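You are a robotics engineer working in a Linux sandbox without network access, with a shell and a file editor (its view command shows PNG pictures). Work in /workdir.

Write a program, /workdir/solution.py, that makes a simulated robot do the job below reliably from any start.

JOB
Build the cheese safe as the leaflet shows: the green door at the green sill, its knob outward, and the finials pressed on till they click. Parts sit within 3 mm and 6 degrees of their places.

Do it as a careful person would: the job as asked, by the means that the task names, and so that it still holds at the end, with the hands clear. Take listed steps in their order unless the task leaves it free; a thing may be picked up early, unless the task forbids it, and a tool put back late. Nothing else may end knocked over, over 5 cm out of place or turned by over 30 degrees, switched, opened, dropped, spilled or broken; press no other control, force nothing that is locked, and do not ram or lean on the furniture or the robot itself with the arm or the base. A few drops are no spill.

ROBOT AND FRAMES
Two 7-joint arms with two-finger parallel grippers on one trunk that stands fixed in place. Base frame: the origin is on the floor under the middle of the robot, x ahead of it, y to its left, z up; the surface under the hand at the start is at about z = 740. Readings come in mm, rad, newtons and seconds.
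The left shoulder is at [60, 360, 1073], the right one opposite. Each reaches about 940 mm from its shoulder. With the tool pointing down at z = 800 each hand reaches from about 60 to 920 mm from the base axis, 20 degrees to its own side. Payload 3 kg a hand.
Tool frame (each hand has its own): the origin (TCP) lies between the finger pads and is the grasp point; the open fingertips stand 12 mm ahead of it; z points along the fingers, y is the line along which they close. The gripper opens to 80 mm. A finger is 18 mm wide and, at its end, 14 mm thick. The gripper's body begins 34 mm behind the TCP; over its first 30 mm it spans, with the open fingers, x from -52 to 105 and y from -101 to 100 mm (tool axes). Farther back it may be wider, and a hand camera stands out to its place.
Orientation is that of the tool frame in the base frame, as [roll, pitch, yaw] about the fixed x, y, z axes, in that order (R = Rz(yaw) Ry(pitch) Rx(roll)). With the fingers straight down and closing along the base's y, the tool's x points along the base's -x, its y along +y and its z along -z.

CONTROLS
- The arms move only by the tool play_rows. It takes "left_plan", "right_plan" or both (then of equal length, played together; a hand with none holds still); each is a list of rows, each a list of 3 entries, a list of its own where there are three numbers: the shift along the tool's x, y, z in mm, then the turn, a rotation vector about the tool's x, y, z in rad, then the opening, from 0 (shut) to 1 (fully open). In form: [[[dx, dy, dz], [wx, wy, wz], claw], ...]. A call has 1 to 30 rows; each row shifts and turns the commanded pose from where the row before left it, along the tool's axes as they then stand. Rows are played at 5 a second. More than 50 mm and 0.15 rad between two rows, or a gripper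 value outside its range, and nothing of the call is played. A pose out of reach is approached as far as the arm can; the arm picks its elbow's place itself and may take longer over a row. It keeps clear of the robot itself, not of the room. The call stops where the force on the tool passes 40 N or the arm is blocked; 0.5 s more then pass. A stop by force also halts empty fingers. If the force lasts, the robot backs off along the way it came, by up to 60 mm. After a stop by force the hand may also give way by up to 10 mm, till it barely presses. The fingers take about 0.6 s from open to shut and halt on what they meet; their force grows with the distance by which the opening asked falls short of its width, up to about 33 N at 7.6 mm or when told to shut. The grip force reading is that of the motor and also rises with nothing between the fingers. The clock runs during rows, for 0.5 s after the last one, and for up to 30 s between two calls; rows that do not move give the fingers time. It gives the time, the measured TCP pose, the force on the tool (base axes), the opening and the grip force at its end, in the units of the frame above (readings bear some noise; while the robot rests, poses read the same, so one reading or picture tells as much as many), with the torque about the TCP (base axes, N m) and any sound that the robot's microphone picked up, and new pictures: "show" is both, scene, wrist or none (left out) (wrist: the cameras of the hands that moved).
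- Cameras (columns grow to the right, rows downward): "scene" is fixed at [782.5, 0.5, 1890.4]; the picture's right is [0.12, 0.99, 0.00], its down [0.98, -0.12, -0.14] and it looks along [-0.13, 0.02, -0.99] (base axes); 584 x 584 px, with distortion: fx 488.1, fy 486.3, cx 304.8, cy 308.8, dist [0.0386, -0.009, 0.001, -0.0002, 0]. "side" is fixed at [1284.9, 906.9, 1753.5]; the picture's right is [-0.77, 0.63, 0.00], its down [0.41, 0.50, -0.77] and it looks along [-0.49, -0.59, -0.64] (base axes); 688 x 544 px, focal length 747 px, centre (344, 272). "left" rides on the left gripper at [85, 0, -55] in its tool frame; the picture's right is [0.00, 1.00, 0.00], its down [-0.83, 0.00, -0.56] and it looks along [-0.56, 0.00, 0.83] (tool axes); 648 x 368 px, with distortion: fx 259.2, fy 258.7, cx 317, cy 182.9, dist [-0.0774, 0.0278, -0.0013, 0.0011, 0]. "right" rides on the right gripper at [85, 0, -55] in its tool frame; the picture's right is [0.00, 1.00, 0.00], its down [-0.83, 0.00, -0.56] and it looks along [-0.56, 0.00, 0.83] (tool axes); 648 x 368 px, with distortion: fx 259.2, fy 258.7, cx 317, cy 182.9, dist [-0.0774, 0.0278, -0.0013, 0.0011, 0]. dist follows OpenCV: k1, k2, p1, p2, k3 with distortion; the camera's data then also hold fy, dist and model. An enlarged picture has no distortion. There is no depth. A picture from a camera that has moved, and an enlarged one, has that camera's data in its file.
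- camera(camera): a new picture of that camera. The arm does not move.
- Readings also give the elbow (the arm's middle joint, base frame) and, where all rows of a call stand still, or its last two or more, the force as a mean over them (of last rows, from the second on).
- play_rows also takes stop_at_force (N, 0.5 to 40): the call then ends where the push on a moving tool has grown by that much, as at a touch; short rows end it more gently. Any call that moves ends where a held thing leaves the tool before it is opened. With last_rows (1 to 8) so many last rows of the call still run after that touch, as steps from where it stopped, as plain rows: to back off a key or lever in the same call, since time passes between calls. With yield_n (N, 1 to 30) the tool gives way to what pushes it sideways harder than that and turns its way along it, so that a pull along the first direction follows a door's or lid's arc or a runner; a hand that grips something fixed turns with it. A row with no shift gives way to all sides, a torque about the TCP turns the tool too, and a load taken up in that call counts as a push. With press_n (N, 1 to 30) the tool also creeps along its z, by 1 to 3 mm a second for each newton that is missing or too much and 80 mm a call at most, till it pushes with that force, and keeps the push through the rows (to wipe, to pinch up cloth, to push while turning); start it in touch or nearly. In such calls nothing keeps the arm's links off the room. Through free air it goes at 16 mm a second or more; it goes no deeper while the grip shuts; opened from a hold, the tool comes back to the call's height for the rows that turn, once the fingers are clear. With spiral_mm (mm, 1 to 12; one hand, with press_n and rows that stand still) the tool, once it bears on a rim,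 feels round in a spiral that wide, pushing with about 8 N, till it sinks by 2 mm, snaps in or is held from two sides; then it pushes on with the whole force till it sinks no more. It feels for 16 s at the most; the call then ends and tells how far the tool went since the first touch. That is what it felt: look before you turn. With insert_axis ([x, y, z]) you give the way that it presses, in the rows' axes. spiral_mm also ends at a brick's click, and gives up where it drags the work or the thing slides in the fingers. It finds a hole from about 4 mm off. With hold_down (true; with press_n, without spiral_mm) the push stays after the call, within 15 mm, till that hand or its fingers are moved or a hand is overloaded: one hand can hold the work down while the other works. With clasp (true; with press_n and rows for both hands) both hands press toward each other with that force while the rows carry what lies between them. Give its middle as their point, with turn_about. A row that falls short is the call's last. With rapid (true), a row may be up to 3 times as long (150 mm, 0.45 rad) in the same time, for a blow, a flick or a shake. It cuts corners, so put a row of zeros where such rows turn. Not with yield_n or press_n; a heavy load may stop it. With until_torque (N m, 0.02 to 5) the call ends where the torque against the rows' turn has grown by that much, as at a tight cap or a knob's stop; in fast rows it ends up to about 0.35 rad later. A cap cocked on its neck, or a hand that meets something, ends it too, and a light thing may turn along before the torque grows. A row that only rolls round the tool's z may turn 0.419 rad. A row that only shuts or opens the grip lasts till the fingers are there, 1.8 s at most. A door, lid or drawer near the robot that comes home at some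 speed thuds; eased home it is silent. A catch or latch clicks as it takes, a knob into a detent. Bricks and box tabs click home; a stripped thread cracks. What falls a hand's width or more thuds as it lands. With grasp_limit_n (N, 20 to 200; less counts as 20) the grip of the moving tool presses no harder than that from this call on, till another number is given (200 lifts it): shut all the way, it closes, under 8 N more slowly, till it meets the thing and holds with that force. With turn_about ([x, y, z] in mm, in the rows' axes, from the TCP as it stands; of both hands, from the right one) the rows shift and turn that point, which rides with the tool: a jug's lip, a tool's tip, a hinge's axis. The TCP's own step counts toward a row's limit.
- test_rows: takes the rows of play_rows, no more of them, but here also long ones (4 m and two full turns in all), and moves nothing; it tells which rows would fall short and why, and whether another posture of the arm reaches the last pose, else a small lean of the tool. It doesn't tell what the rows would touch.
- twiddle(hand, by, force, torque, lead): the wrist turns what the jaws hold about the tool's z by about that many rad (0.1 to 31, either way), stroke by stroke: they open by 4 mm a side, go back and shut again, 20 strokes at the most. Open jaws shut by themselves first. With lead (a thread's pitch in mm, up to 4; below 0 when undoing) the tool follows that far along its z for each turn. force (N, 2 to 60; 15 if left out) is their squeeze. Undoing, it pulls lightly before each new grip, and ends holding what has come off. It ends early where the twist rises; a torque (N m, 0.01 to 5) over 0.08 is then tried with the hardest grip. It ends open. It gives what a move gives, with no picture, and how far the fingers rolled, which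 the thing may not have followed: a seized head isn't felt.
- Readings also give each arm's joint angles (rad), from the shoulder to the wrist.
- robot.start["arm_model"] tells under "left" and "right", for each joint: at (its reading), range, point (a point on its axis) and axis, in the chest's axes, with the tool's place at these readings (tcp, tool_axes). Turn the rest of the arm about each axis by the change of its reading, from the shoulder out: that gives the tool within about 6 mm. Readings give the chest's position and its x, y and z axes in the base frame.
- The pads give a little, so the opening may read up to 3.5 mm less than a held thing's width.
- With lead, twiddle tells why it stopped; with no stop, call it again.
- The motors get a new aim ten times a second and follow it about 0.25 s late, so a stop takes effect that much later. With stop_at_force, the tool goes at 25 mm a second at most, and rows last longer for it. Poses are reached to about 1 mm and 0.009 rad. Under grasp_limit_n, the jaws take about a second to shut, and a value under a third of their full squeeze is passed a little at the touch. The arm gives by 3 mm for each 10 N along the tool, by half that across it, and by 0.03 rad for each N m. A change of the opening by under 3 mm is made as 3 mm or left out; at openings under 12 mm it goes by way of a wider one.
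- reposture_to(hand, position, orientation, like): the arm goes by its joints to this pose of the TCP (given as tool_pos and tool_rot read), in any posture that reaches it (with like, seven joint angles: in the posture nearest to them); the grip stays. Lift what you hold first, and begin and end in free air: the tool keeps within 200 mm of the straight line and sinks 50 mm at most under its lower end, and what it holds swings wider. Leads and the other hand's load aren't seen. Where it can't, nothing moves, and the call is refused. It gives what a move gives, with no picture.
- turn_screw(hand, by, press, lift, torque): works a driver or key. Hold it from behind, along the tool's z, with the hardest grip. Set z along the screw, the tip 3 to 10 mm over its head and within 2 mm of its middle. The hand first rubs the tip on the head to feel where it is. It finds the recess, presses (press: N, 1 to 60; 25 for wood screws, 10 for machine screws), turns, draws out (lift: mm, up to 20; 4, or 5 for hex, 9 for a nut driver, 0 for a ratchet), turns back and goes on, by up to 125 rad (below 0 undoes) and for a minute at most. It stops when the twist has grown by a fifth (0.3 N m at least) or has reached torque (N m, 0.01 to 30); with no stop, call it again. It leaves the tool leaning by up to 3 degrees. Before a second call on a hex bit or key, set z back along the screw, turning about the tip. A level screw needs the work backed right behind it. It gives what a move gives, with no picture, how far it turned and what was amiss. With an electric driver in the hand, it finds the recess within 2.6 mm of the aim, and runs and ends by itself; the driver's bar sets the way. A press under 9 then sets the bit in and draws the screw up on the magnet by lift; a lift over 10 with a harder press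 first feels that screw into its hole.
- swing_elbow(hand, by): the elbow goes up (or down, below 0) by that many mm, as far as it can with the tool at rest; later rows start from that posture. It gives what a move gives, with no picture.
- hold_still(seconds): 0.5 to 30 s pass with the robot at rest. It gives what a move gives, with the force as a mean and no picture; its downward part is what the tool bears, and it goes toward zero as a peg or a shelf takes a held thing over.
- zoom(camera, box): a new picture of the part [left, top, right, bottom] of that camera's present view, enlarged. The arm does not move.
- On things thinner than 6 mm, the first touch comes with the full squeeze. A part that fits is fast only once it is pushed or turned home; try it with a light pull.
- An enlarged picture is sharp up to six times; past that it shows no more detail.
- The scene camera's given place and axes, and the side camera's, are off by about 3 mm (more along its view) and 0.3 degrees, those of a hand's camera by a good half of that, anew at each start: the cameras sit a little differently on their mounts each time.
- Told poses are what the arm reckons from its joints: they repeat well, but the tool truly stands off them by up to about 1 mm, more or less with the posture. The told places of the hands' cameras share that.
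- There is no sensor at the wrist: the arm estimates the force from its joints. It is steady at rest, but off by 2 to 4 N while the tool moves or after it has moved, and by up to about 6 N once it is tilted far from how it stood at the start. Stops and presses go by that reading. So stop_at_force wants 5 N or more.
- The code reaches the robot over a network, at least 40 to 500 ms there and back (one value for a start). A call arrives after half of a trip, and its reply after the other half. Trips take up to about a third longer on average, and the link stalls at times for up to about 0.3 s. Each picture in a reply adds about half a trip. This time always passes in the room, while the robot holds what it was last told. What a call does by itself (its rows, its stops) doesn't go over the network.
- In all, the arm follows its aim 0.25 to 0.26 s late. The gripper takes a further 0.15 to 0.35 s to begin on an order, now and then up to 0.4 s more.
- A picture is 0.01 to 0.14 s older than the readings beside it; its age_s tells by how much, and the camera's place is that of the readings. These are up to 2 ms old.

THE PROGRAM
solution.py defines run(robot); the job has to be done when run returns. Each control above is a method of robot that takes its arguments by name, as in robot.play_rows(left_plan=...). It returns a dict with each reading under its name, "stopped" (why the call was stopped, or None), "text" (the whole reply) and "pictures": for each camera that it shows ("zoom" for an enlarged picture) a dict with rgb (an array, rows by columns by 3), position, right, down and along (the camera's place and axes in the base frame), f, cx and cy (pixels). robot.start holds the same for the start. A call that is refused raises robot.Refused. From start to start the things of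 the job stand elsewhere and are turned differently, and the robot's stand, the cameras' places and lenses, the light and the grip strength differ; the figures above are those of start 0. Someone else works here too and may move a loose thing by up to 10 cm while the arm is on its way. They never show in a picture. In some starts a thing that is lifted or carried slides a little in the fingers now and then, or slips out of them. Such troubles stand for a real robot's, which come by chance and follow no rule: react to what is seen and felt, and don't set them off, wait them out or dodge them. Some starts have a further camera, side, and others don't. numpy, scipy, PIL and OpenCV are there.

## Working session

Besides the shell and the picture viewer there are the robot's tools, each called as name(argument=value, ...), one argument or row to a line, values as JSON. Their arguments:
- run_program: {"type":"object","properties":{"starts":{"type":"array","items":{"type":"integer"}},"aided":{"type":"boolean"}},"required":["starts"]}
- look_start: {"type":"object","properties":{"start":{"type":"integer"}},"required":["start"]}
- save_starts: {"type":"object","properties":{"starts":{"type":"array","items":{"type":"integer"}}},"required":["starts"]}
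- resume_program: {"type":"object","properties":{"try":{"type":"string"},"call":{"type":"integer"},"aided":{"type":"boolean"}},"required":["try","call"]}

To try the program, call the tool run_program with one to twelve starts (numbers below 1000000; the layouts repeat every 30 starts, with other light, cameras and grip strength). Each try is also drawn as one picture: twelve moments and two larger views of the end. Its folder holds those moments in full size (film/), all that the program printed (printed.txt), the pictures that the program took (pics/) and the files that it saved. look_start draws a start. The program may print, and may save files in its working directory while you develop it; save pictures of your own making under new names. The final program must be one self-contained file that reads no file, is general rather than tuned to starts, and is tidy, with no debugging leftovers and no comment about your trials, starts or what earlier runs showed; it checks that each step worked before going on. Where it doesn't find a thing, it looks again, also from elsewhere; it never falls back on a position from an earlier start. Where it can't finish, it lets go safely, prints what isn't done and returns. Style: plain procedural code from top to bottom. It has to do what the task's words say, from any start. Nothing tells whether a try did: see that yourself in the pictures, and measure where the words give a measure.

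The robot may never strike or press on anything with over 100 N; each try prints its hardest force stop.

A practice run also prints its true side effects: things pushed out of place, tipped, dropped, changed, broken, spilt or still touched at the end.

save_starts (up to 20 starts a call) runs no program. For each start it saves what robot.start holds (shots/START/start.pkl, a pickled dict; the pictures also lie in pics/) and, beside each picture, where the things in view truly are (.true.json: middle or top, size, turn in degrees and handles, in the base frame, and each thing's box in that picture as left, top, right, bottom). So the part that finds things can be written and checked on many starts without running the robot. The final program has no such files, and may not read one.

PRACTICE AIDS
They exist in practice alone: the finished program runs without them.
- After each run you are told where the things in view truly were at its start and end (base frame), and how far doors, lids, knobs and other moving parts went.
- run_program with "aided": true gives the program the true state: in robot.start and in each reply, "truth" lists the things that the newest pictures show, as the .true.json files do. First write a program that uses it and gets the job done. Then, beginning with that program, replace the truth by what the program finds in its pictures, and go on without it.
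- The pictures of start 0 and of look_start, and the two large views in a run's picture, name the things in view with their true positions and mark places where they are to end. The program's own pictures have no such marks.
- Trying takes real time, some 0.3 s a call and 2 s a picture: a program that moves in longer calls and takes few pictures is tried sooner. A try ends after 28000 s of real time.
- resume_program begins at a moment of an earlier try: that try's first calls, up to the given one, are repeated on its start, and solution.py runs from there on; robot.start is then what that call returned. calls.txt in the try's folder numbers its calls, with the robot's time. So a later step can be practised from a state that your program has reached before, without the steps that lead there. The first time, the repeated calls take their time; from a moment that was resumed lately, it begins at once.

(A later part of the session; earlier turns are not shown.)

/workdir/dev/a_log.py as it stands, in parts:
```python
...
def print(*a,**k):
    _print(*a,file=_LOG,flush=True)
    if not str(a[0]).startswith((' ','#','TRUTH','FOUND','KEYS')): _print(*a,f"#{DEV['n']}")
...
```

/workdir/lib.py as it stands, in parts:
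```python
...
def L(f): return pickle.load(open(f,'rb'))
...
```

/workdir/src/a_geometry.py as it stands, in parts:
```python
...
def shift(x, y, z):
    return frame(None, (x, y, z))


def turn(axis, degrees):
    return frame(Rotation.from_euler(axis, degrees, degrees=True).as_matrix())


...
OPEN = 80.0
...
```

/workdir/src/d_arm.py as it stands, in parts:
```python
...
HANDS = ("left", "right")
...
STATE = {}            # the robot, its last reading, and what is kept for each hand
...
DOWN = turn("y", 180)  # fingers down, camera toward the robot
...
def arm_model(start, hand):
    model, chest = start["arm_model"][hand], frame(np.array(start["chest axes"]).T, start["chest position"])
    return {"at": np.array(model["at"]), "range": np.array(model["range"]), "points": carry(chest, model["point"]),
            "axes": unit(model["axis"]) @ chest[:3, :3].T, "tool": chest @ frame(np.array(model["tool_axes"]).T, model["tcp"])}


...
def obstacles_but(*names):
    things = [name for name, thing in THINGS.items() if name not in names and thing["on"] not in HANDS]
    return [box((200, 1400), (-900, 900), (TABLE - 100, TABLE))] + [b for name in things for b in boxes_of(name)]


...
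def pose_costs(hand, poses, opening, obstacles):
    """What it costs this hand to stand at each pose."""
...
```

```bash
cd /workdir; cat src/f_find.py; cat dev/a_log.py dev/c_diag.py
```

```text
# ---------------------------------------------------------------- finding the things

PARTS = [f"post {k}" for k in (1, 2, 3, 4)] + [f"panel {k}" for k in (1, 2, 3)] + ["door", "roof"] + [f"finial {k}" for k in (1, 2, 3, 4)]
# How far a part may sit off in the fingers (tool axes, mm and degrees).
PLAY = {"post": (2.5, 1.5, 4, 1, 3, 1), "panel": (4, 1.5, 4, 1, 3.5, 1), "door": (4, 1.5, 4, 1, 3.5, 1),
        "roof": (3, 2, 4, 2, 3.5, 4), "finial": (3, 2, 4, 2, 6, 2)}
# How each large thing is searched for: its shape, its height, its turns, and points on it of a known colour.
FULL_RACK = combined([(RACK, np.eye(4))] + [(model, shift(x, y, z)) for x in RACK_SLOTS for model, y, z in ((POST, 100, 26), (PANEL, -40, 12))])
SEARCHES = {
    "floor": (FLOOR, FLOOR_THICK, 360, [(97, y, 0) for y in range(-44, 45, 11)], cool),
    "roof": (ROOF, BOARD_THICK + 10, 90, [(x, y, 55) for x in (-7, 7) for y in (-7, 7)], green),
    "rack": (FULL_RACK, 0, 360, [(RACK_SLOTS[-1], y, 145) for y in range(-100, 21, 20)], green),
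    "board": (BOARD, 0, 180, [], green),
    "leaflet": (LEAFLET, 0, 360, [(96 - 134 * k, y, 264 * k) for k in (0.1, 0.5, 0.9) for y in (-195, -100, 0, 100, 195)], white)}


def add_thing(name, kind, pose):
    THINGS[name] = {"kind": kind, "pose": pose, "on": None}


def named(*kinds):
    return [name for name, thing in THINGS.items() if thing["kind"] in kinds]


def built():
    return [name for name, thing in THINGS.items() if "seat" in thing]


def loose(kind):
    return [name for name in named(kind) if name not in built()]


def missing(*kinds):
    return [name for name in PARTS if name.split()[0] in kinds and name not in THINGS]


def upright(name):
    return lean(THINGS[name]["pose"]) < 8


def boxes_but(*names):
    """The boxes of all things that stand about, but these."""
    return [b for name, thing in THINGS.items() if name not in names + ("leaflet",) and thing["on"] not in HANDS for b in boxes_of(name)]


def survey(round_number):
    """Pictures of the whole table from both hands, which then stand aside, and from the fixed cameras."""
    views = []
    for hand, side in zip(HANDS, (1, -1)):
        park(other_hand(hand))
        STATE["opening"][hand] = OPEN
        for x, yaw in ((520, 0), (660, -160 * side)):
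            travel(hand, shift(x, side * (200 + 90 * (round_number % 3)), HIGH + 110) @ turn("z", yaw) @ DOWN)
            views.append(look(hand))
        park(hand)
    return views + [look(camera) for camera in STATE["camera"] if camera not in HANDS]


def find(kind, views, near=None):
    """The pose of a large thing, or None."""
    model, height, turns, marks, colour = SEARCHES[kind]
    found = []
    for guess in search(views, model, shift(0, 0, TABLE + height), range(0, turns, 3), marks, colour, near):
        pose, support = fit(views, model, guess, (8, 8, 3, 0, 0, 4))
        if support > 0.24 and (not marks or colour_at(views, carry(pose, marks), colour) > 0.35):
            found.append((support, at_height(pose, TABLE + height)))
    return max(found, key=lambda f: f[0])[1] if found else None


def find_kit(views, patient):
    """Finds the floor, the rack with its parts, the roof on its board and the leaflet."""
    poses = {kind: find(kind, views) for kind in ("floor", "roof", "rack")}
    for kind, radius in (("board", 130), ("leaflet", 400)):
        poses[kind] = None if poses["roof"] is None else find(kind, views, (poses["roof"][:3, 3], radius))
    for kind, pose in poses.items():
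        if pose is None and (kind != "leaflet" or patient):
            raise Trouble(f"the {kind} was not found")
    if carry(inverse(poses["board"]), poses["roof"][:3, 3])[0] > 0:
        poses["board"] = poses["board"] @ turn("z", 180)
    for kind, pose in poses.items():
        if pose is not None:
            add_thing(kind, kind, pose)
    for k, x in enumerate(RACK_SLOTS, 1):
        add_thing(f"post {k}", "post", poses["rack"] @ shift(x, 100, 26))
        add_thing(*((f"panel {k}", "panel") if k < 4 else ("door", "door")), poses["rack"] @ shift(x, -40, 12))


def find_finials(views):
    """Notes roughly where the loose finials are."""
    for name in loose("finial"):
        del THINGS[name]
    sill = placed(THINGS["floor"]["pose"], [box((84, 110), (-55, 55), (-8, 8))])
    green_things = [(pose, half + 3) for name in named("door", "roof", "leaflet", "finial") for pose, half in boxes_of(name)]
    spots = green_spots(views, TABLE + 23, sill + green_things)
    for name, spot in zip(missing("finial"), spots):
        add_thing(name, "finial", shift(*(spot - FINIAL_MIDDLE)))


def refit(name, views, spread, axes=None, starts=None, least=0.28):
    """Puts right what is noted of a thing that should be about where it was, or at one of the starts."""
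    thing = THINGS[name]
    if thing["on"] in HANDS:
        views = [dict(view, hiders=view["hands"]) for view in views]
    pose, support = best_fit(views, SHAPES[thing["kind"]], starts or [thing["pose"]], spread, axes, boxes_but(name))
    if support < least:
        raise Trouble(f"the {name} is not where it was")
    set_pose(name, pose)


def refit_held(name, view):
    """Finds how a held thing sits in the fingers; it may have slid down or tipped in them."""
    thing, hand = THINGS[name], tool(THINGS[name]["on"])
    starts = [raised(hand @ turn("y", tip) @ inverse(hand) @ thing["pose"], -slide) for slide in (0, 7, 14, 21, 28) for tip in (0, -7, 7)]
    refit(name, [view], PLAY[thing["kind"]], hand, starts)


def safe_shape():
    return combined([(SHAPES[THINGS[name]["kind"]], inverse(THINGS["floor"]["pose"]) @ THINGS[name]["pose"]) for name in ["floor"] + built()])


def refit_safe(views, guesses=(), spread=(5, 5, 2, 0, 0, 2.5)):
    floor = THINGS["floor"]["pose"]
    pose, support = best_fit(views, safe_shape(), [floor, *guesses], spread, None, boxes_but("floor", *built()))
    if support < 0.28:
        raise Trouble("the safe is not where it was")
    set_pose("floor", pose)


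def find_safe(views):
    """Finds the safe, as far as it is built, anywhere near where it was."""
    floor = THINGS["floor"]["pose"]
    yaws = heading(floor) + np.arange(-42, 43, 3)
    refit_safe(views, search(views, safe_shape(), shift(0, 0, TABLE + FLOOR_THICK), yaws, near=(floor[:3, 3], 150)), (8, 8, 3, 0, 0, 4))
    set_pose("floor", at_height(THINGS["floor"]["pose"], TABLE + FLOOR_THICK))


def read_grooves(name, views):
    """Fits a standing post and finds which way its grooves face."""
    pose, others = THINGS[name]["pose"], boxes_but(name)
    fits = [[fit([view], POST, pose @ turn("z", yaw), (6, 6, 1, 0, 0, 3), None, others) for view in views] for yaw in (0, 90, 180, 270)]
    best = max(fits, key=lambda found: sum(agreement([view], POST, f[0], others) for view, f in zip(views, found)))
    pose, support = max(best, key=lambda f: f[1])
    if support < 0.28:
        raise Trouble(f"the {name} is not where it was")
    THINGS[name].update(pose=pose, read=True)


def top_under(point, boxes):
    """The height of the first thing that lies under the point."""
    for z in np.arange(point[2], TABLE, -0.5):
        if any((np.abs(carry(inverse(pose), [point[0], point[1], z])) <= half).all() for pose, half in boxes):
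            return z
    return TABLE


def rest_finial(name):
    """Puts right the height and the lean of a finial that stands or lies on something level."""
    pose = THINGS[name]["pose"]
    middle, axis = carry(pose, FINIAL_MIDDLE), pose[:3, 2]
    level_axis, height = (UP, FINIAL_MIDDLE[2]) if lean(pose) < 12 else (unit(axis * [1, 1, 0]), 12)
    z = top_under(middle, [b for other in named("floor", "roof", "rack", "board") for b in boxes_of(other, "boxes")]) + height
    if axis @ level_axis > np.cos(12 * DEG) and abs(middle[2] - z) < 6:
        middle[2], axis = z, level_axis
    set_pose(name, along(axis, middle, -UP if axis[2] < 1 else (1, 0, 0)) @ shift(*-FINIAL_MIDDLE))


def inspect_finial(name):
    """Finds from two sides how a loose finial lies."""
    middle = carry(THINGS[name]["pose"], FINIAL_MIDDLE)
    pose = finial_in(look_round(middle + corners_of([box((-38, 38), (-38, 38), (-20, 20))]), 2), middle)
    if pose is None:
        raise Trouble(f"the {name} is not where it was")
    set_pose(name, pose)
    rest_finial(name)


# ================================================================ DEV
import pickle, time as _time
_print=print
_LOG=open('log.txt','w')
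def print(*a,**k):
    _print(*a,file=_LOG,flush=True)
    if not str(a[0]).startswith((' ','#','TRUTH','FOUND','KEYS')): _print(*a,f"#{DEV['n']}")
DEV={'seen':set(),'n':0,'pic':0,'fits':[],'t0':_time.time()}
def _show(T): return f"{np.round(T[:3,3],1).tolist()} y{heading(T):.1f} l{lean(T):.1f}"
class _Robot:
    def __init__(s,r): s.r=r; s.start=r.start; s.Refused=r.Refused
    def __getattr__(s,n):
        f=getattr(s.r,n)
        def g(**k):
            DEV['n']+=1
            try: r=f(**k)
            except s.r.Refused as e:
                print(f"    #{DEV['n']} {n} REFUSED {str(e)[:200]}"); raise
            if n=='test_rows':
                if 'every row is in reach' not in r['text']: print('    test_rows',r['text'][:400].replace('\n',' / '))
                DEV['tr']=1; return r
            DEV.setdefault('calls',[]).append((n,k,{a:b for a,b in r.items() if a not in('pictures','truth')}))
            for c,p in (r.get('pictures') or {}).items(): p['tag']=DEV['pic']; DEV['pic']+=1
            if 'truth' in r and r['truth']:
                DEV['truth']=r['truth']
                new=[x for x in r['truth'] if 'centre' in x and (x['name'],str(x['centre']),x.get('tilt')) not in DEV['seen']]
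                DEV['seen']|={(x['name'],str(x['centre']),x.get('tilt')) for x in new}
                if not r.get('pictures'): new=[x for x in new if min(np.linalg.norm(np.array(x['centre'])-r[h+'_tool_pos']) for h in HANDS)>110]
                if new: print(f"      true#{DEV['n']}",'; '.join(f"{x['name'].split()[-1]} {[int(v) for v in x['centre']]} {x.get('yaw') or 0:.0f}"+(f" t{x['tilt']:.0f}" if x.get('tilt') else '') for x in new))
            ex=[l for l in r['text'].split('\n') if l and not l.startswith(('left_','right_','chest','time','left joints','right joints','truth','stops so far'))]
            if n in('play_rows','reposture_to','hold_still') and (r['stopped'] or ex):
                h='left' if 'left_plan' in k or k.get('hand')=='left' else 'right'
                print(f"    #{DEV['n']} {h[0]} {r[h+'_tool_pos']} F{r[h+'_force']} w{r[h+'_width']} {({a:b for a,b in k.items() if 'plan' not in a and a!='insert_axis'} if n=='play_rows' else n)} | "+' / '.join(ex).replace('the force on the tool changed by as much as was asked','TOUCH').replace("; the commanded pose now lies on the row's line, as far along as the tool got",'')[:260])
            return r
        return g
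_as_view=as_view
def as_view(p,correction=(0,0,0)):
    v=_as_view(p,correction); v['tag']=p.get('tag'); return v
_fit=fit
def fit(views,model,pose,spread,axes=None,others=()):
    P,s=_fit(views,model,pose,spread,axes,others)
    if not DEV.get('quiet'):
        A=pose if axes is None else axes; D=inverse(A)@P@inverse(pose)@A
        kind=next((k for k,m in SHAPES.items() if m is model),'comb')
        print(f"    fit{len(DEV['fits'])} {kind} {[v.get('tag') for v in views]} s{s:.2f} d{np.round(D[:3,3],1).tolist()} r{np.round(rotvec(D[:3,:3])/DEG,1).tolist()} -> {_show(P)}")
        DEV['fits'].append(dict(views=[{k:x for k,x in v.items() if k!='rgb'} for v in views],model=kind if kind!='comb' else model,pose=pose,spread=spread,axes=axes,others=others,result=P))
    return P,s
_approach=approach
def approach(name,plans):
    p=_approach(name,plans)
    print(f"#{DEV['n']} t{STATE['reading']['time']:.0f} plan {name}:", f"{p['hand']} c{p['cost']:.1f} to {p['label']} tilt {lean(p['pick']@DOWN):.0f}/{lean(p['place']@DOWN):.0f} yaw {heading(p['pick']@DOWN):.0f}/{heading(p['place']@DOWN):.0f} q{p['posture'].round(1).tolist()} w{p['thick']}")
    return p
_run=run
def run(robot):
    for c,p in robot.start['pictures'].items(): p['tag']=f'000_{c}'
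    DEV['truth']=robot.start.get('truth'); DEV['seen']={(x['name'],str(x.get('centre')),x.get('tilt')) for x in DEV['truth'] or []}
    try: _run(_Robot(robot))
    finally:
        pickle.dump(DEV['fits'],open('fits.pkl','wb')); pickle.dump(DEV['calls'],open('calls.pkl','wb')); print('calls',DEV['n'],'sim',STATE['reading']['time'],'real',round(_time.time()-DEV['t0']))
def _truth_dump(tag):
    t=[]
    for c in STATE['camera']:
        if c not in HANDS: STATE['robot'].camera(camera=c); t+=DEV['truth'] or []
    t={(x['name'],str(x.get('centre'))):x for x in t}.values()
    print('TRUTH',tag,'; '.join(f"{x['name'].split()[-1]} {[int(v) for v in x['centre']]} {x.get('yaw') or 0:.0f}"+(f" t{x['tilt']}" if x.get('tilt') else '') for x in t if 'centre' in x and x['name'].split()[-1] in('floor','post','panel','door','roof','finial')))
_ts=take_stock
def take_stock(n):
    DEV['quiet']=n==0
    try: _ts(n)
    finally:
        DEV['quiet']=False
        if n: _truth_dump('at stock'); pickle.dump((THINGS,STATE['arm']),open(f'things{n}.pkl','wb'))
    print('FOUND','; '.join(f"{n} {_show(t['pose'])}" for n,t in THINGS.items() if 'seat' not in t and (n.split()[0] not in('post','panel','door') or t['pose'][2,2]<.99)))
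_find=find
def find(kind,views,near=None):
    P=_find(kind,views,near)
    m=SEARCHES[kind]
    print('    find',kind,None if P is None else (round(_fit(views,m[0],P,(1,1,3,0,0,.5))[1],2), float(round(colour_at(views,carry(P,m[3]),m[4]),2)) if m[3] else ''))
    return P
_rg=read_grooves
def read_grooves(name,views):
    DEV['quiet']=True
    try: _rg(name,views)
    finally: DEV['quiet']=False
    P=THINGS[name]['pose']; print('    grooves',name,_show(P))
_fi=finial_in
def finial_in(views,point):
    DEV['quiet']=True; P=_fi(views,point); DEV['quiet']=False
    print('    finial_in',[v['tag'] for v in views],np.round(point).tolist(),None if P is None else (np.round(carry(P,[0,0,16.5]),1).tolist(),np.round(P[:3,2],2).tolist()))
    return P
_bf=best_fit
def best_fit(views,model,starts,spread,axes=None,others=()):
    q=DEV.get('quiet'); DEV['quiet']=True
    P,s=_bf(views,model,starts,spread,axes,others); DEV['quiet']=q
    pose=starts[0]; A=pose if axes is None else axes; D=inverse(A)@P@inverse(pose)@A
    kind=next((k for k,m in SHAPES.items() if m is model),'comb')
    print(f"    fit{len(DEV['fits'])} {kind}{'' if len(starts)==1 else 'H' if len(starts)==15 else '*'} {[v.get('tag') for v in views]} s{s:.2f} d{np.round(D[:3,3],1).tolist()} r{np.round(rotvec(D[:3,:3])/DEG,1).tolist()} -> {_show(P)}")
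    if len(starts)==15 and (apart(D,np.eye(4))[0]>5 or apart(D,np.eye(4))[1]>4): print(f"SLID {kind} #{DEV['n']} s{s:.2f} d{np.round(D[:3,3],1).tolist()} r{np.round(rotvec(D[:3,:3])/DEG,1).tolist()}")
    DEV['fits'].append(dict(views=[{k:x for k,x in v.items() if k!='rgb'} for v in views],model=kind if kind!='comb' else model,pose=pose,starts=starts,spread=spread,axes=axes,others=others,result=P))
    return P,s
PATIENCE=2
```

```bash
cd /workdir; cat src/g_job.py
```

```text
# ---------------------------------------------------------------- the job

def spins(step):
    return np.array([turn("z", a) for a in range(0, 360, step)])


def grips_of(height, yaws, tilts, turns, offset=0):
    """Grips at a height on a thing's axis, offset toward the camera; tilt 0 is along that axis, and above 0 the camera dips."""
    return [(min((tilt / 25) ** 2, 4), shift(0, 0, height) @ turn("z", yaw) @ DOWN @ shift(offset, 0, 0) @ turn("y", -tilt), turns)
            for yaw in yaws for tilt in tilts]


GRIPS = {"post": grips_of(135, (0, 90, 180, 270), (0, 15, -15, -30), spins(360)),
         "panel": grips_of(129, (90,), (0, 10, 20, -15, -30), spins(180), 22),
         "door": grips_of(129, (90, 270), (0, 10, 20, -15, -30), spins(360), 24),
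         "roof": grips_of(30, (0,), (0, 15, -15, -30), spins(90)),
         "finial": grips_of(17, (0,), (0, 20, -20, -40), spins(30)) + [(2, shift(0, 0, 23) @ DOWN, spins(15))]}
SIDE_GRIPS = grips_of(16, (0,), (-60, -70, -80, -90), spins(180), -5.5) + grips_of(16, (0,), (60, 70, 80, 90), spins(180), 5.5)
STEEP_GRIPS = grips_of(16, (0,), (-105, -120, -135), spins(180), -5.5) + grips_of(16, (0,), (105, 120, 135), spins(180), 5.5)
END_GRIPS = [(0, shift(0, 0, 16) @ turn("y", -90) @ turn("z", yaw) @ shift(0, 0, 5) @ DOWN @ turn("y", tilt), spins(360))
             for yaw in (90, 270) for tilt in (0, 10, -10, 20, -20, 30, -30)]
THICK = {"post": 24, "panel": 6, "door": 6, "roof": 26, "finial": 24}
ROOF_TOP = POST_HIGH + ROOF_THICK
SEATS = {"post": [shift(x, y, 0) @ turn("z", 90 * k) for k, (x, y) in enumerate(CORNERS)],
         "panel": [turn("z", yaw) @ shift(PITCH, 0, 0) for yaw in (90, 180, 270)],
         "door": [shift(PITCH, 0, 0)],
         "roof": [shift(0, 0, POST_HIGH)],
         "finial": [shift(x, y, ROOF_TOP) for x, y in CORNERS]}
LEDGES = [turn("z", yaw) @ shift(82, y, ROOF_TOP) for yaw in (0, 90, 180, 270) for y in (-25, 0, 25)]
# How high over its seat a part may first touch, and from how high it is measured against the safe.
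ENTRY = {"post": TENON, "panel": PIN_TOP, "door": PIN_TOP, "roof": PIN_TOP - POST_HIGH, "finial": PIN_TOP - ROOF_TOP}
HOVER = {"post": 60, "panel": PIN_TOP + 12, "door": PIN_TOP + 12, "roof": 45, "finial": 30}
PROBES = [(0, 0), (0, 0), (1.5, 0), (-1.5, 0), (0, 1.5), (0, -1.5), (3, 0), (-3, 0), (1.5, 1.5), (-1.5, -1.5), (1.5, -1.5), (-1.5, 1.5),
          (0, 3), (0, -3), (4.5, 0), (-4.5, 0)]
ROUNDS = 40           # how often the work may be taken up again in all
PATIENCE = 8          # and how often without a part coming into place


def free_seats(kind):
    taken = [THINGS[name].get("seat") for name in named(kind)]
    return [k for k in range(len(SEATS[kind])) if k not in taken]


def move_held(name, pose, step=FAST):
    """Moves the hand so that the thing it holds comes to the pose."""
    hand = THINGS[name]["on"]
    move(hand, pose @ inverse(THINGS[name]["pose"]) @ tool(hand), step=step)


def approach(name, plans):
    """Goes over the thing for the first plan that the arm can follow, and gives that plan."""
    for plan in islice(plans, 10):
        hand = plan["hand"]
        park(other_hand(hand))
        STATE["opening"][hand] = plan["opening"]
        travel(hand, aloft(hand, plan["pick"]), plan["posture"])
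        if reaches(hand, plan["path"]):
            return plan
    raise Trouble(f"there is no way to move the {name}")


def take(name, plan):
    """Picks a thing up as planned, after a last look at it, and carries it over its goal."""
    hand, thing = plan["hand"], THINGS[name]
    on_thing = inverse(thing["pose"]) @ plan["pick"]
    hover = at_height(plan["pick"], room_of(name)[:, 2].max() + 32)
    move(hand, at_height(hover, max(hover[2, 3], CLEAR)), hover, step=30)
    views = [look(hand, room_of(name, 10))]
    refit(name, views, (6, 6, 2, 0, 0, 0 if thing["kind"] == "finial" and upright(name) else 4), frame(None, room_of(name).mean(0)))
    if thing["kind"] == "finial":
        rest_finial(name)
    if name == "door" and agreement(views, KNOB, thing["pose"] @ turn("z", 180)) > max(agreement(views, KNOB, thing["pose"]), 0):
        set_pose(name, thing["pose"] @ turn("z", 180))
        raise Trouble("the door's knob is on its other side")
    pick = thing["pose"] @ on_thing
    move(hand, at_height(pick, hover[2, 3] - 10), step=SLOW)
    if feel_to(hand, pick, 10) > 3:
        raise Trouble(f"the fingers met something over the {name}")
    set_jaws(hand, 0)
    if abs(reading(hand, "width") - plan["thick"] + 1) > 3.5:
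        raise Trouble(f"the fingers did not close on the {name}")
    thing.update(on=hand, pose=tool(hand) @ inverse(plan["grip"]))
    thing["way back"] = dict(plan, home=thing["pose"])
    move(hand, raised(STATE["aim"][hand], 25), step=6)
    rise(hand, plan["high"])
    move(hand, *plan["across"])


def measure(name, seat, earlier=()):
    """Measures the held part and, unless that hides it, the safe in one picture."""
    hand, kind = THINGS[name]["on"], THINGS[name]["kind"]
    target = carry(THINGS["floor"]["pose"] @ seat, corners_of([box((-60, 60), (-60, 60), (0, ENTRY[kind]))]))
    view = look(hand, np.vstack([room_of(name, 8), target]))
    refit_held(name, view)
    if kind != "roof":
        refit_safe([*earlier, view])
    return view


def lower(name, goal, entry, probe=(0, 0)):
    """Lowers the held thing on to the goal, off by the probe, and tells whether it got there; if not, it is lifted clear again."""
    thing, hand = THINGS[name], THINGS[name]["on"]
    side = unit(tool(hand)[:3, 1] * [1, 1, 0])
    over = shift(*(probe[0] * np.cross(side, UP) + probe[1] * side + (entry + 4) * UP)) @ goal
    if feel_to(hand, over @ inverse(thing["pose"]) @ tool(hand), 10) < 2.5:
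        miss = (over[:3, 3] - thing["pose"][:3, 3]) * [1, 1, 0]
        if np.abs(miss).max() > 0.6:
            move(hand, shift(*miss) @ STATE["aim"][hand])
        feel_to(hand, raised(STATE["aim"][hand], -entry - 13), 8)
    height = thing["pose"][2, 3] - goal[2, 3]
    if abs(height) > 6:
        move(hand, raised(STATE["aim"][hand], max(entry + 6 - height, 6)), step=SLOW)
    if height < -6:
        raise Trouble(f"there is nothing under the {name}")
    return height < 6


def let_go(name, opening):
    hand = THINGS[name]["on"]
    THINGS[name]["on"] = None
    set_jaws(hand, opening)
    move(hand, raised(STATE["aim"][hand], 40), step=SLOW)


def note_seat(name):
    """Counts a part as built if it sits in a free seat, and tells whether it does."""
    thing = THINGS[name]
    for k in free_seats(thing["kind"]):
        for pose in THINGS["floor"]["pose"] @ SEATS[thing["kind"]][k] @ GRIPS[thing["kind"]][0][2]:
            mm, degrees = apart(pose, thing["pose"])
            if mm < 6 and degrees < 20:
                thing.update(pose=pose, on="floor", seat=k)
                STATE["setbacks"] = 0
                return True
    return False


def check_seat(name, views):
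    """Looks whether a part that was let go sits in its seat or has stuck higher up."""
    thing = THINGS[name]
    starts = [raised(thing["pose"], height) for height in (0, *np.arange(10, min(ENTRY[thing["kind"]], 30) + 5, 6))]
    refit(name, views, (3, 3, 3, 1, 1, 0 if thing["kind"] == "finial" else 2), None, starts, 0.2)
    return note_seat(name)


def press(hand, clicks, forces):
    """Pushes down from a light touch, harder and harder, till there is one more click."""
    touch = STATE["aim"][hand]
    for force in forces:
        if STATE["clicks"] == clicks:
            play(hand, [raised(touch, -force * 0.3)], step=1.5)
    play(hand, [touch], step=GENTLE)
    return STATE["clicks"] > clicks


def press_head(name):
    """Presses a finial that sits on its pin home with the shut fingertips."""
    head = carry(THINGS[name]["pose"], [0, 0, FINIAL_HIGH + 12])
    poses = np.array([shift(*head) @ turn("z", yaw) @ DOWN @ turn("y", tilt) for tilt in (0, 15, -15, 30) for yaw in range(0, 360, 30)])
    costs = np.array([pose_costs(hand, poses, 0, obstacles_but(name)) + np.repeat([0, 1, 1, 3], 12) + variety(48) for hand in HANDS])
    which, best = np.unravel_index(costs.argmin(), costs.shape)
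    hand, pose, clicks = HANDS[which], poses[best], STATE["clicks"]
    park(other_hand(hand))
    STATE["opening"][hand] = 0
    travel(hand, aloft(hand, pose))
    move(hand, raised(pose, 40), raised(pose, 15), step=25)
    feel_to(hand, raised(pose, -4), 6, GENTLE)
    THINGS[name]["clicked"] = press(hand, clicks, (22, 30, 38, 48))
    move(hand, raised(STATE["aim"][hand], 30), step=SLOW)
    if not THINGS[name]["clicked"]:
        raise Trouble(f"the {name} did not click")


def set_in(name, plan):
    """Feels the held part into its seat, lets go and checks it."""
    hand, thing, clicks = plan["hand"], THINGS[name], STATE["clicks"]
    kind = thing["kind"]
    seat = inverse(THINGS["floor"]["pose"]) @ plan["place"] @ inverse(plan["grip"])
    from_high = measure(name, seat)
    for attempt, probe in enumerate(PROBES):
        if attempt < 2 or attempt % 2 == 0:
            move_held(name, raised(THINGS["floor"]["pose"] @ seat, HOVER[kind] + 7 * (attempt % 3)), 25)
            measure(name, seat, [from_high] if kind == "finial" else [])
        if lower(name, THINGS["floor"]["pose"] @ seat, ENTRY[kind], probe):
            break
    else:
        raise Trouble(f"the {name} would not go in")
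    thing["clicked"] = kind == "finial" and press(hand, clicks, (20, 28, 35))
    let_go(name, plan["opening"])
    thing["pose"] = THINGS["floor"]["pose"] @ seat
    if not check_seat(name, [look(hand, room_of(name, 15))]):
        raise Trouble(f"the {name} does not sit in its place")


def set_down(name, plan):
    """Sets the held thing down on the planned spot."""
    goal = plan["place"] @ inverse(plan["grip"])
    move_held(name, raised(goal, 40), 25)
    refit_held(name, look(plan["hand"], room_of(name, 15)))
    if not lower(name, goal, 4):
        raise Trouble(f"something is in the way of the {name}")
    let_go(name, plan["opening"])


def put_back(name):
    """Returns a held thing to where it was taken; if that has failed before, sets it down where it is."""
    hand, plan = THINGS[name]["on"], THINGS[name].pop("way back", None)
    if plan:
        way = [at_height(plan["pick"], plan["high"]), *plan["across"]]
        nearest = np.argmin([sum(apart(pose, at_height(tool(hand), plan["high"]))) for pose in way])
        rise(hand, plan["high"], 20)
        move(hand, *way[nearest::-1])
        move_held(name, raised(plan["home"], 45), 25)
        any(lower(name, plan["home"], 18, probe) for probe in PROBES)
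    feel_to(hand, raised(STATE["aim"][hand], TABLE - room_of(name)[:, 2].min()), 6)
    let_go(name, reading(hand, "width") + 14)


def free_hands():
    for hand in HANDS:
        if held_by(hand):
            put_back(held_by(hand))
        elif tool(hand)[2, 3] < CLEAR - 5:
            set_jaws(hand, min(max(STATE["opening"][hand], reading(hand, "width") + 12), OPEN))
            play(hand, [raised(STATE["aim"][hand], 40)], SLOW)


def plans_to_seats(name, seat_costs):
    kind = THINGS[name]["kind"]
    goals = [(cost, THINGS["floor"]["pose"] @ SEATS[kind][k], k) for k, cost in seat_costs.items() if upright(name)]
    return carry_plans(name, GRIPS[kind], goals, THICK[kind], 20)


def plans_to_ledge(name):
    """Ways to stand a finial on the edge of the safe's roof."""
    goals = [(0, THINGS["floor"]["pose"] @ ledge, None) for ledge in LEDGES]
    return carry_plans(name, GRIPS["finial"] if upright(name) else SIDE_GRIPS, goals, THICK["finial"], 14)


def barred_later(name, pose):
    """Whether a finial at this pose could not be taken once the safe is roofed."""
    now = {other: thing["pose"] for other, thing in THINGS.items()}
    for kind, seats in SEATS.items():
        for other, seat in zip([other for other in named(kind) if other != name], seats):
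            THINGS[other]["pose"] = THINGS["floor"]["pose"] @ seat
    THINGS[name]["pose"] = pose
    barred = next(plans_to_ledge(name), {"cost": np.inf})["cost"] > 8
    for other, pose in now.items():
        THINGS[other]["pose"] = pose
    return barred


def plans_aside(name):
    """Ways to put a finial down in the open, on or beside the roof board, with its head up or toward the robot."""
    board = THINGS["board"]["pose"]
    side = np.sign(carry(inverse(board), THINGS["floor"]["pose"][:3, 3])[1])
    spots = [carry(board, (x, -side * 180, 0)) for x in (10, 90)] + [carry(board, (118, -side * y, BOARD_THICK)) for y in (0, 70)]
    rests = [np.eye(4)] if upright(name) else [shift(0, 0, 12) @ turn("z", yaw) @ turn("y", 90) @ shift(*-FINIAL_MIDDLE) for yaw in range(0, 360, 45)]
    poses = np.array([shift(*spot) @ rest for spot in spots for rest in rests])
    room = gaps(poses, FINIAL["bulk"], boxes_but(name, "board"))
    goals = [(0, pose, None) for gap, pose in zip(room, poses) if gap > 20 and not barred_later(name, pose)]
    yield from carry_plans(name, GRIPS["finial"] if upright(name) else SIDE_GRIPS + STEEP_GRIPS, goals, THICK["finial"], 12)
    yield from carry_plans(name, END_GRIPS, goals, FINIAL_HIGH, 12)


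def carry_out(name, plans):
    plan = approach(name, plans)
    STATE["in work"] = name
    take(name, plan)
    if plan["label"] is None:
        set_down(name, plan)
    else:
        set_in(name, plan)
    STATE["in work"] = None


def next_pair(kind):
    """Shares out the free seats so that all are within reach; gives the hardest part and what each seat costs it."""
    names, seats = loose(kind), free_seats(kind)
    costs = np.array([[next(plans_to_seats(name, {k: 0}), {"cost": 50})["cost"] for k in seats] for name in names])
    row, column = max(zip(*linear_sum_assignment(costs)), key=lambda pair: costs[pair] % 50)
    return names[row], {k: 0 if k == seats[column] else 10 for k in seats}


def place_next(kind):
    unread = [name for name in loose("post") if not THINGS[name].get("read")]
    views = look_round(np.vstack([room_of(name) for name in unread]), 2) if unread else []
    for name in unread:
        read_grooves(name, views)
    name, seat_costs = next_pair(kind)
    if kind == "roof":
        refit_safe(look_round(room_of("floor") + [0, 0, 100], 2, [next(plans_to_seats(name, seat_costs), {"hand": "left"})["hand"]]))
    carry_out(name, plans_to_seats(name, seat_costs))


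def place_finials():
    for name in loose("finial"):
        inspect_finial(name)
    while loose("finial"):
        ways = [lambda name: plans_to_seats(name, dict.fromkeys(free_seats("finial"), 0)), plans_to_ledge, plans_aside]
        way, name = next(((way, name) for way in ways for name in loose("finial") if next(way(name), None)), (None, None))
        if way is None:
            raise Trouble("there is no way to take the next finial")
        carry_out(name, way(name))
        if name not in built():
            inspect_finial(name)
    for name in named("finial"):
        if not THINGS[name].get("clicked"):
            press_head(name)


def clear_strays():
    """Moves aside each finial that lies too close to the floor, as far as the fingers can get at it yet."""
    for name in loose("finial"):
        if np.abs(carry(inverse(THINGS["floor"]["pose"]) @ THINGS[name]["pose"], FINIAL_MIDDLE)[:2]).max() < 230:
            inspect_finial(name)
            plans = list(islice(plans_aside(name), 10)) if barred_later(name, THINGS[name]["pose"]) else []
            if plans:
                carry_out(name, plans)


def draw_floor_near():
    """Slides the floor to the middle between rack and roof board, near enough for both arms."""
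    floor, rack = THINGS["floor"]["pose"], THINGS["rack"]["pose"]
    middle = (rack[:3, 3] + THINGS["roof"]["pose"][:3, 3]) / 2
    if built() or floor[0, 3] < max(rack[0, 3] - 35, 600) + 30:
        return
    home = shift(max(rack[0, 3] - 35, 600), middle[1], floor[2, 3]) @ turn("z", heading(rack) + np.round((heading(floor) - heading(rack)) / 90) * 90)
    grips = np.array([shift(0, 0, 12) @ turn("z", yaw) @ DOWN for yaw in (0, 90, 180, 270)])
    costs = np.array([pose_costs(hand, raised(floor, 8) @ grips, OPEN, obstacles_but("floor")) + pose_costs(hand, raised(home, 8) @ grips, OPEN, obstacles_but("floor"))
                      for hand in HANDS])
    which, best = np.unravel_index(costs.argmin(), costs.shape)
    hand, grip = HANDS[which], grips[best]
    park(other_hand(hand))
    STATE["opening"][hand] = OPEN
    travel(hand, at_height(home @ grip, HIGH))
    move(hand, raised(floor @ grip, 190))
    find_safe([look(hand, room_of("floor", 60))])
    if apart(floor, THINGS["floor"]["pose"])[0] > 12:
        return
    floor = THINGS["floor"]["pose"]
    move(hand, raised(floor @ grip, 15), step=30)
    feel_to(hand, raised(floor @ grip, -6), 6, GENTLE)
    play(hand, [], rests=5, press_n=20)
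    before = tool(hand)
    play(hand, [home @ inverse(floor) @ STATE["aim"][hand]], step=5, press_n=20)
    moved = tool(hand) @ inverse(before) @ floor
    set_pose("floor", shift(*moved[:2, 3], floor[2, 3]) @ turn("z", heading(moved)))
    play(hand, [raised(STATE["aim"][hand], 25)], step=SLOW)
    move(hand, raised(STATE["aim"][hand], 170))
    find_safe([look(hand, room_of("floor", 80))])


def take_stock(round_number):
    """Looks over the table for the safe and for each part whose place is in doubt."""
    views = survey(round_number)
    if not THINGS:
        find_kit(views, round_number < 2)
    else:
        find_safe(views)
    name = STATE.pop("in work", None)
    if name in THINGS and name not in built():
        close = look_round(room_of(name, 15), 2)
        try:
            check_seat(name, close)
        except Trouble:
            del THINGS[name]
    for name in missing("post", "panel", "door", "roof"):
        find_stray(name, views)
    find_finials(views)


def find_stray(name, views):
    pose = find("roof", views) if name == "roof" else None
    if pose is None:
        raise Trouble(f"the {name} was not found")
    add_thing(name, "roof", pose)


def build():
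    for _ in range(4):
        draw_floor_near()
    if loose("roof"):
        clear_strays()
    for kind in ("post", "panel", "door", "roof"):
        while loose(kind):
            place_next(kind)
    place_finials()
    if missing("finial"):
        raise Trouble("a finial was not found")


def run(robot):
    begin(robot)
    for hand in HANDS:
        calibrate(hand)
    for round_number in range(ROUNDS):
        try:
            free_hands()
            take_stock(round_number)
            build()
            break
        except (Trouble, robot.Refused) as trouble:
            print("Taking stock again:", trouble)
            STATE["setbacks"] += 1
        if STATE["setbacks"] > PATIENCE:
            break
    for step in (free_hands, free_hands, lambda: park("left"), lambda: park("right")):
        try:
            step()
        except (Trouble, robot.Refused) as trouble:
            print("While drawing back:", trouble)
    undone = [name for name in PARTS if name not in built() or (name in named("finial") and not THINGS[name].get("clicked"))]
    print("Not in place: " + ", ".join(undone) if undone else "The cheese safe is built.")
```

```bash
cd /workdir; cat dev/y_grip.py dev/y_drop.py; cat lib.py; cat t25.py; cat t29.py; cat t30.py; cat t22.py; cat t15.py
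```

```text
def _run(robot):
    begin(robot)
    for hand in HANDS: calibrate(hand)
    take_stock(0); draw_floor_near()
    GRIPS['panel']=grips_of(112,(90,),(0,),spins(180),0)
    name=loose('panel')[-1]
    plan=approach(name,plans_to_seats(name,{0:0,1:0,2:0})); plan['thick']=4
    take(name,plan); h=plan['hand']
    base=at_height(plan['pick'],TABLE+24+112); base[:2,3]=THINGS['floor']['pose'][:2,3]+[-20,-20]
    THINGS[name]['on']=None
    def off():
        look('scene'); tp=tool(h)[:3,3]
        t=min((x for x in DEV['truth'] if 'panel' in x['name'] and 'gauze' in x['name']),key=lambda x:np.linalg.norm(np.array(x['centre'])-tp))
        return (np.array(t['centre'])-tp).round().tolist(),t['tilt']
    for k in range(14):
        spot=base
        play(h,[at_height(shift(-60,-60,0)@spot,1080),at_height(shift(-60,-200,0)@spot,1080),at_height(spot,1080)])
        print('carry',k,'w',reading(h,'width'),*off())
        if reading(h,'width')<1: break
        move(h,raised(spot,30)); feel_to(h,raised(spot,-3),6)
        set_jaws(h,14); move(h,spot); set_jaws(h,0)
        play(h,[raised(spot,25)],6); play(h,[at_height(spot,1080)])
def _run(robot):
    begin(robot)
    for hand in HANDS: calibrate(hand)
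    take_stock(0); draw_floor_near()
    rng=np.random.default_rng(int(abs(robot.start['left_tool_pos'][0])*10)); out=[]
    for k in range(rng.integers(0,3)):
        try: place_next('post')
        except Trouble as e: print(e); free_hands()
    for kind in ['post']*len(loose('post'))+['panel']:
        try:
            name=loose(kind)[rng.integers(len(loose(kind)))]
            plan=approach(name,plans_to_seats(name,dict.fromkeys(free_seats(kind),0))); h=plan['hand']
            k=rng.integers(-3,14); plan['across']=plan['across'][:k+1] if k>=0 else [at_height(plan['pick'],plan['high']+1)]
            take(name,plan)
            where=THINGS.pop(name)['pose'][:3,3]
            set_jaws(h,OPEN); STATE['robot'].hold_still(seconds=2)
            pts=corners_of([box(where[0]+np.array([-190,190]),where[1]+np.array([-190,190]),(TABLE,TABLE+60))])
            V=look_round(pts,3,backs=(100,160),steps=[(-40,0,0),(0,-40*np.sign(where[1]),0)])
            t=[]
            for c in STATE['camera']: STATE['robot'].camera(camera=c); t+=DEV['truth']
            t=list({(x['name'],str(x.get('centre'))):x for x in t}.values())
            out.append(dict(kind=kind,where=where,views=[{a:b for a,b in v.items() if a!='rgb'} for v in V],truth=t,things=pickle.loads(pickle.dumps(THINGS))))
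            print('drop',kind,k,where.round(),'; '.join(f"{[int(v) for v in x['centre']]} t{x['tilt']}" for x in t if x['name'].split()[-1] in('post','panel','door') and x.get('tilt',0)>1))
        except Trouble as e:
            print('T',e)
            if name in THINGS: free_hands(); del THINGS[name]
    pickle.dump((out,STATE['arm']),open('drops.pkl','wb'))
import glob,pickle,json,time
for _f in sorted(glob.glob('/workdir/src/*.py')): exec(compile(open(_f).read(),_f,'exec'))
from PIL import Image
def L(f): return pickle.load(open(f,'rb'))
def draw(view,items,scale=1,others=()):
    im=cv2.resize(np.clip(view['rgb'],0,255).astype(np.uint8),None,fx=scale,fy=scale,interpolation=cv2.INTER_CUBIC)
    for (m,T),col in zip(items,[(0,255,255),(255,0,255),(255,255,255),(0,0,255)]*9):
        P,_=edge_points(view,m,T,others,1500)
        for u in project(view,P): cv2.circle(im,tuple(np.rint((u*scale-.5)*8).astype(int)),6,col,-1,cv2.LINE_AA,3)
    return im
def tile(ims,out,cols):
    w=max(i.shape[1] for i in ims);h=max(i.shape[0] for i in ims)
    W=Image.new('RGB',(cols*w,(len(ims)+cols-1)//cols*h))
    for k,i in enumerate(ims): W.paste(Image.fromarray(i),(k%cols*w,k//cols*h))
    W.save(out)
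def show(T): return f"{np.round(T[:3,3],2).tolist()} yaw {heading(T):.2f} lean {lean(T):.2f}"
def runs(n): return sorted(glob.glob(f"/workdir/runs/{n}" if "_" in str(n) else f"/workdir/runs/{int(n):03d}_*"))[0]+"/"
def picture(d,tag):
    if isinstance(tag,int): tag=[f.split('/')[-1][:-5] for f in sorted(glob.glob(d+'pics/*.json'),key=lambda f:int(f.split('/')[-1].split('_')[0])) if '/000_' not in f and 'true' not in f][tag]
    p=json.load(open(d+'pics/'+tag+'.json')); p['rgb']=np.array(Image.open(d+'pics/'+tag+'.png').convert('RGB')); return p
def loadfit(n,k):
    d=runs(n); f=dict(L(d+'fits.pkl')[k])
    f['views']=[dict(v,rgb=as_view(picture(d,v['tag']))['rgb']) for v in f['views']]
    if isinstance(f['model'],str): f['model']=SHAPES[f['model']]
    return f
from lib import *
import lib,sys
def load_drops(n):
    d=runs(n); out,arm=L(d+'drops.pkl')
    for o in out:
        o['views']=[dict(v,rgb=as_view(picture(d,v['tag']))['rgb']) for v in o['views']]
    STATE.update(arm=arm,dice=np.random.default_rng(0),setbacks=0)
    return out
if __name__=='__main__':
    o=load_drops(sys.argv[1])[int(sys.argv[2])]
    print([(v['size'].tolist(),v['f'].round().tolist(),v['dist'] is None) for v in o['views']])
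    tile([np.clip(v['rgb'],0,255).astype(np.uint8) for v in o['views'][::3]+o['views'][1:2]],'pics/a.png',2)
from t28 import *
POST_MIDDLE=np.array([0,0,70.])
POST_ENDS=shape(prism(rectangle((-7, 7), (-7, 7)), 1 - TENON, -2)[:4]+prism(rectangle((-7, 7), (-7, 7)), 1 - TENON, -2)[8:],POST['boxes'],[((0, 0, 0), [(5, POST_HIGH+4), (5, PIN_TOP - 3), (3, PIN_TOP)])])
FLIP=shift(0,0,140)@turn('x',180)
def post_at(views, middle, way, others):
    starts = [along(sign * way, middle - 7 * UP, UP) @ turn("z", roll) for sign in (1, -1) for roll in (0, 30, 60)]
    fits = [fit(views, POST, start @ shift(0,0,-78), (8, 8, 16, 5, 5, 17), start, others) for start in starts]
    pose=max(fits,key=lambda f:f[1])[0]
    ag=[agreement(views,POST_ENDS,pose@f,others) for f in (np.eye(4),FLIP)]
    if ag[1]>ag[0]: pose=pose@FLIP
    f2=[fit(views, POST, pose@turn('z',a), (3,3,6, 2, 2, 6), pose@shift(*POST_MIDDLE), others) for a in (0,90,180,270)]
    return ag,f2
if __name__=='__main__':
  for n in sys.argv[1:]:
    for o,c in zip(load_drops(n),L(runs(n)+'clouds.pkl')):
        if o['kind']!='post': continue
        THINGS.clear(); THINGS.update(o['things']); t=time.time()
        P=unexplained(np.vstack([a for a,b in c]),boxes_but()+boxes_of('leaflet'))
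        P=P[np.linalg.norm((P-o['where'])[:,:2],axis=1)<300]
        B=bars_in(P,5); T=truths(o)
        for s,m,w in B[:len(T)]:
            t=time.time(); f,f2=post_at(o['views'],m,w,boxes_but()); p,su=max(f2,key=lambda f:f[1])
            c=carry(p,[0,0,78]); d=min(((c-x['centre']) for x in T),key=np.linalg.norm)
            print('    ',round(s),np.round(f),[round(x[1],2) for x in f2],'lean',round(lean(p)),*(('OK',d.round(1)) if np.linalg.norm(d)<45 else ()),round(time.time()-t))
from lib import *
import sys
ims=[]
for a in sys.argv[2:]:
    n,k=a.split(':'); f=loadfit(n,int(k))
    for v in f['views'][-1:]: ims.append(draw(v,[(f['model'],f['result'])],float(sys.argv[1]),f['others']))
tile(ims,'pics/a.png',2)
from lib import *
import lib,sys
def survey_views(n,first=2):
    d=runs(n); C=L(d+'calls.pkl'); F=L(d+'fits.pkl'); views=[]
    pics=[c for c in C if c[0] in('camera','zoom')]
    corr={}
    for h,f in zip(HANDS,F[:2]): corr[h]=(f['pose'][:3,3]-f['result'][:3,3])@f['views'][0]['pose'][:3,:3]
    for k in range(first,first+6):
        if pics[k][0]!='camera': break
        v=as_view(picture(d,k),corr.get(pics[k][1]['camera'],(0,0,0))); views.append(v)
    return views
if __name__=='__main__':
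  _fit=fit
  for n in sys.argv[1:]:
    views=survey_views(n); out=[]
    def f2(*a,**k):
        P,s=_fit(*a,**k); out.append(round(s,2)); return P,s
    lib.fit=f2; THINGS.clear(); t=time.time()
    try: find_kit(views,True)
    except Trouble as e: print(e)
    print(n,len(views),[out[i:i+4] for i in range(0,len(out),4)],round(time.time()-t))
    out.clear(); t=time.time(); find_safe(views); print('   safe',out,round(time.time()-t,1))
from lib import *
import sys
d=runs(sys.argv[1]); C=L(d+'calls.pkl'); n0=int(sys.argv[2])
for i,(n,k,r) in list(enumerate(C))[n0:(int(sys.argv[3]) if len(sys.argv)>3 else None)]:
    h='left' if 'left_plan' in k or k.get('hand')=='left' or k.get('camera')=='left' else 'right'
    if n in('zoom','camera'): print(i,n,k); continue
    print(i,n,h,len(k.get(h+'_plan',[])),r[h+'_tool_pos'],np.round(r[h+'_tool_rot'],2).tolist(),'q',np.round(r[h+'_joint angles'],2).tolist(),r[h+'_force'],r[h+'_width'],r['stopped'],[l for l in r['text'].split('\n') if l and not l.startswith(('left_','right_','chest','time','left joints','right joints','truth','stops so far'))])
```

```bash
cd /workdir; cat > t31.py <<'E'
from lib import *
st=L('shots/0/start.pkl')
STATE.update(arm={h:arm_model(st,h) for h in HANDS},dice=np.random.default_rng(0),setbacks=0)
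print(STATE['arm']['left']['range'].round(2).tolist())
for mid in ((520,0),(680,0),(600,-150),(600,150)):
  for z,tl in ((1100,-30),(1160,-30),(1160,-15)):
    print(mid,z,tl)
    for back in (330,400,480):
        P=np.array([shift(*mid,z)@turn('z',-yaw)@shift(-back,0,0)@DOWN@turn('y',tl) for yaw in range(20,131,10)])
        print('  ',back,pose_costs('left',P,OPEN,obstacles_but()).round(1).tolist())
E
python t31.py
```

```text
[[-2.86, 2.86], [-1.73, 1.73], [-2.86, 2.86], [0.1, 3.04], [-2.86, 2.86], [-0.58, 3.12], [-3.65, 2.08]]
(520, 0) 1100 -30
   330 [inf, inf, inf, inf, 1.9, 0.8, 0.2, 0.2, 0.2, 0.2, 0.2, 0.5]
   400 [inf, inf, inf, inf, inf, 0.8, 0.2, 0.2, 0.2, 0.2, 0.2, inf]
   480 [inf, inf, inf, inf, 1.9, 0.6, 0.2, 0.2, 0.2, 0.2, inf, inf]
(520, 0) 1160 -30
   330 [1.5, inf, inf, 2.1, 1.0, 0.4, 0.2, 0.2, 0.2, 0.2, 0.2, inf]
   400 [2.0, inf, inf, inf, 1.1, 0.4, 0.2, 0.2, 0.2, 0.2, 0.5, inf]
   480 [2.2, inf, inf, 3.2, 0.9, 0.3, 0.2, 0.2, 0.2, 0.2, inf, inf]
(520, 0) 1160 -15
   330 [0.8, 1.1, 1.3, 0.9, 0.6, 0.2, 0.1, 0.1, 0.1, 0.1, 0.1, 0.4]
   400 [1.1, 2.3, 2.8, 1.7, 0.7, 0.3, 0.1, 0.1, 0.1, 0.1, 0.1, inf]
   480 [1.5, inf, inf, 2.5, 0.8, 0.2, 0.1, 0.1, 0.1, 0.1, inf, inf]
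(680, 0) 1100 -30
   330 [1.4, 1.6, 1.3, 0.7, 0.2, 0.2, 0.2, 0.2, 0.2, inf, inf, inf]
   400 [inf, inf, inf, 1.2, 0.4, 0.2, 0.2, 0.2, 0.2, inf, inf, inf]
   480 [inf, inf, inf, 1.7, 0.4, 0.2, 0.2, 0.2, 0.9, inf, inf, inf]
(680, 0) 1160 -30
   330 [0.7, 0.9, 0.7, 0.3, 0.2, 0.2, 0.2, 0.2, 0.2, inf, inf, inf]
   400 [1.4, 1.7, 1.3, 0.6, 0.2, 0.2, 0.2, 0.2, 0.4, inf, inf, inf]
   480 [inf, inf, 2.3, 0.9, 0.2, 0.2, 0.2, 0.2, inf, inf, inf, inf]
(680, 0) 1160 -15
   330 [0.2, 0.3, 0.2, 0.1, 0.1, 0.1, 0.1, 0.1, 0.1, inf, inf, inf]
   400 [0.6, 0.7, 0.5, 0.3, 0.1, 0.1, 0.1, 0.1, 0.2, inf, inf, inf]
   480 [1.1, 1.6, 1.1, 0.5, 0.1, 0.1, 0.1, 0.1, 1.3, inf, inf, inf]
(600, -150) 1100 -30
   330 [0.3, 0.8, 1.2, 1.0, 0.6, 0.2, 0.2, 0.2, 0.2, 0.2, inf, inf]
   400 [0.7, 1.7, inf, inf, 1.2, 0.4, 0.2, 0.2, 0.2, 0.2, inf, inf]
   480 [1.1, inf, inf, inf, 1.9, 0.6, 0.2, 0.2, 0.2, 0.4, inf, inf]
(600, -150) 1160 -30
   330 [0.2, 0.4, 0.7, 0.6, 0.3, 0.2, 0.2, 0.2, 0.2, 0.2, inf, inf]
   400 [0.3, 0.9, 1.3, 1.2, 0.6, 0.2, 0.2, 0.2, 0.2, 0.3, inf, inf]
   480 [0.5, 1.5, inf, 2.3, 1.0, 0.3, 0.2, 0.2, 0.2, 1.7, inf, inf]
(600, -150) 1160 -15
   330 [0.1, 0.1, 0.2, 0.2, 0.1, 0.1, 0.1, 0.1, 0.1, 0.1, inf, inf]
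   400 [0.1, 0.3, 0.5, 0.5, 0.2, 0.1, 0.1, 0.1, 0.1, 0.2, inf, inf]
   480 [0.2, 0.7, 1.1, 1.0, 0.5, 0.2, 0.1, 0.1, 0.1, 0.7, inf, inf]
(600, 150) 1100 -30
   330 [inf, inf, inf, 1.2, 0.4, 0.2, 0.2, 0.2, 0.2, 0.2, inf, inf]
   400 [inf, inf, inf, 1.3, 0.3, 0.2, 0.2, 0.2, 0.2, inf, inf, inf]
   480 [inf, inf, inf, 1.0, 0.2, 0.2, 0.2, 0.2, 0.5, inf, inf, inf]
(600, 150) 1160 -30
   330 [inf, inf, 1.3, 0.6, 0.2, 0.2, 0.2, 0.2, 0.2, 0.5, inf, inf]
   400 [inf, inf, 1.6, 0.6, 0.2, 0.2, 0.2, 0.2, 0.2, inf, inf, inf]
   480 [inf, inf, 1.4, 0.4, 0.2, 0.2, 0.2, 0.2, inf, inf, inf, inf]
(600, 150) 1160 -15
   330 [1.4, 1.1, 0.7, 0.3, 0.1, 0.1, 0.1, 0.1, 0.1, 0.1, inf, inf]
   400 [3.0, 2.2, 1.0, 0.4, 0.2, 0.2, 0.2, 0.2, 0.1, 1.3, inf, inf]
   480 [inf, inf, 1.1, 0.4, 0.1, 0.2, 0.2, 0.2, 0.3, inf, inf, inf]
```

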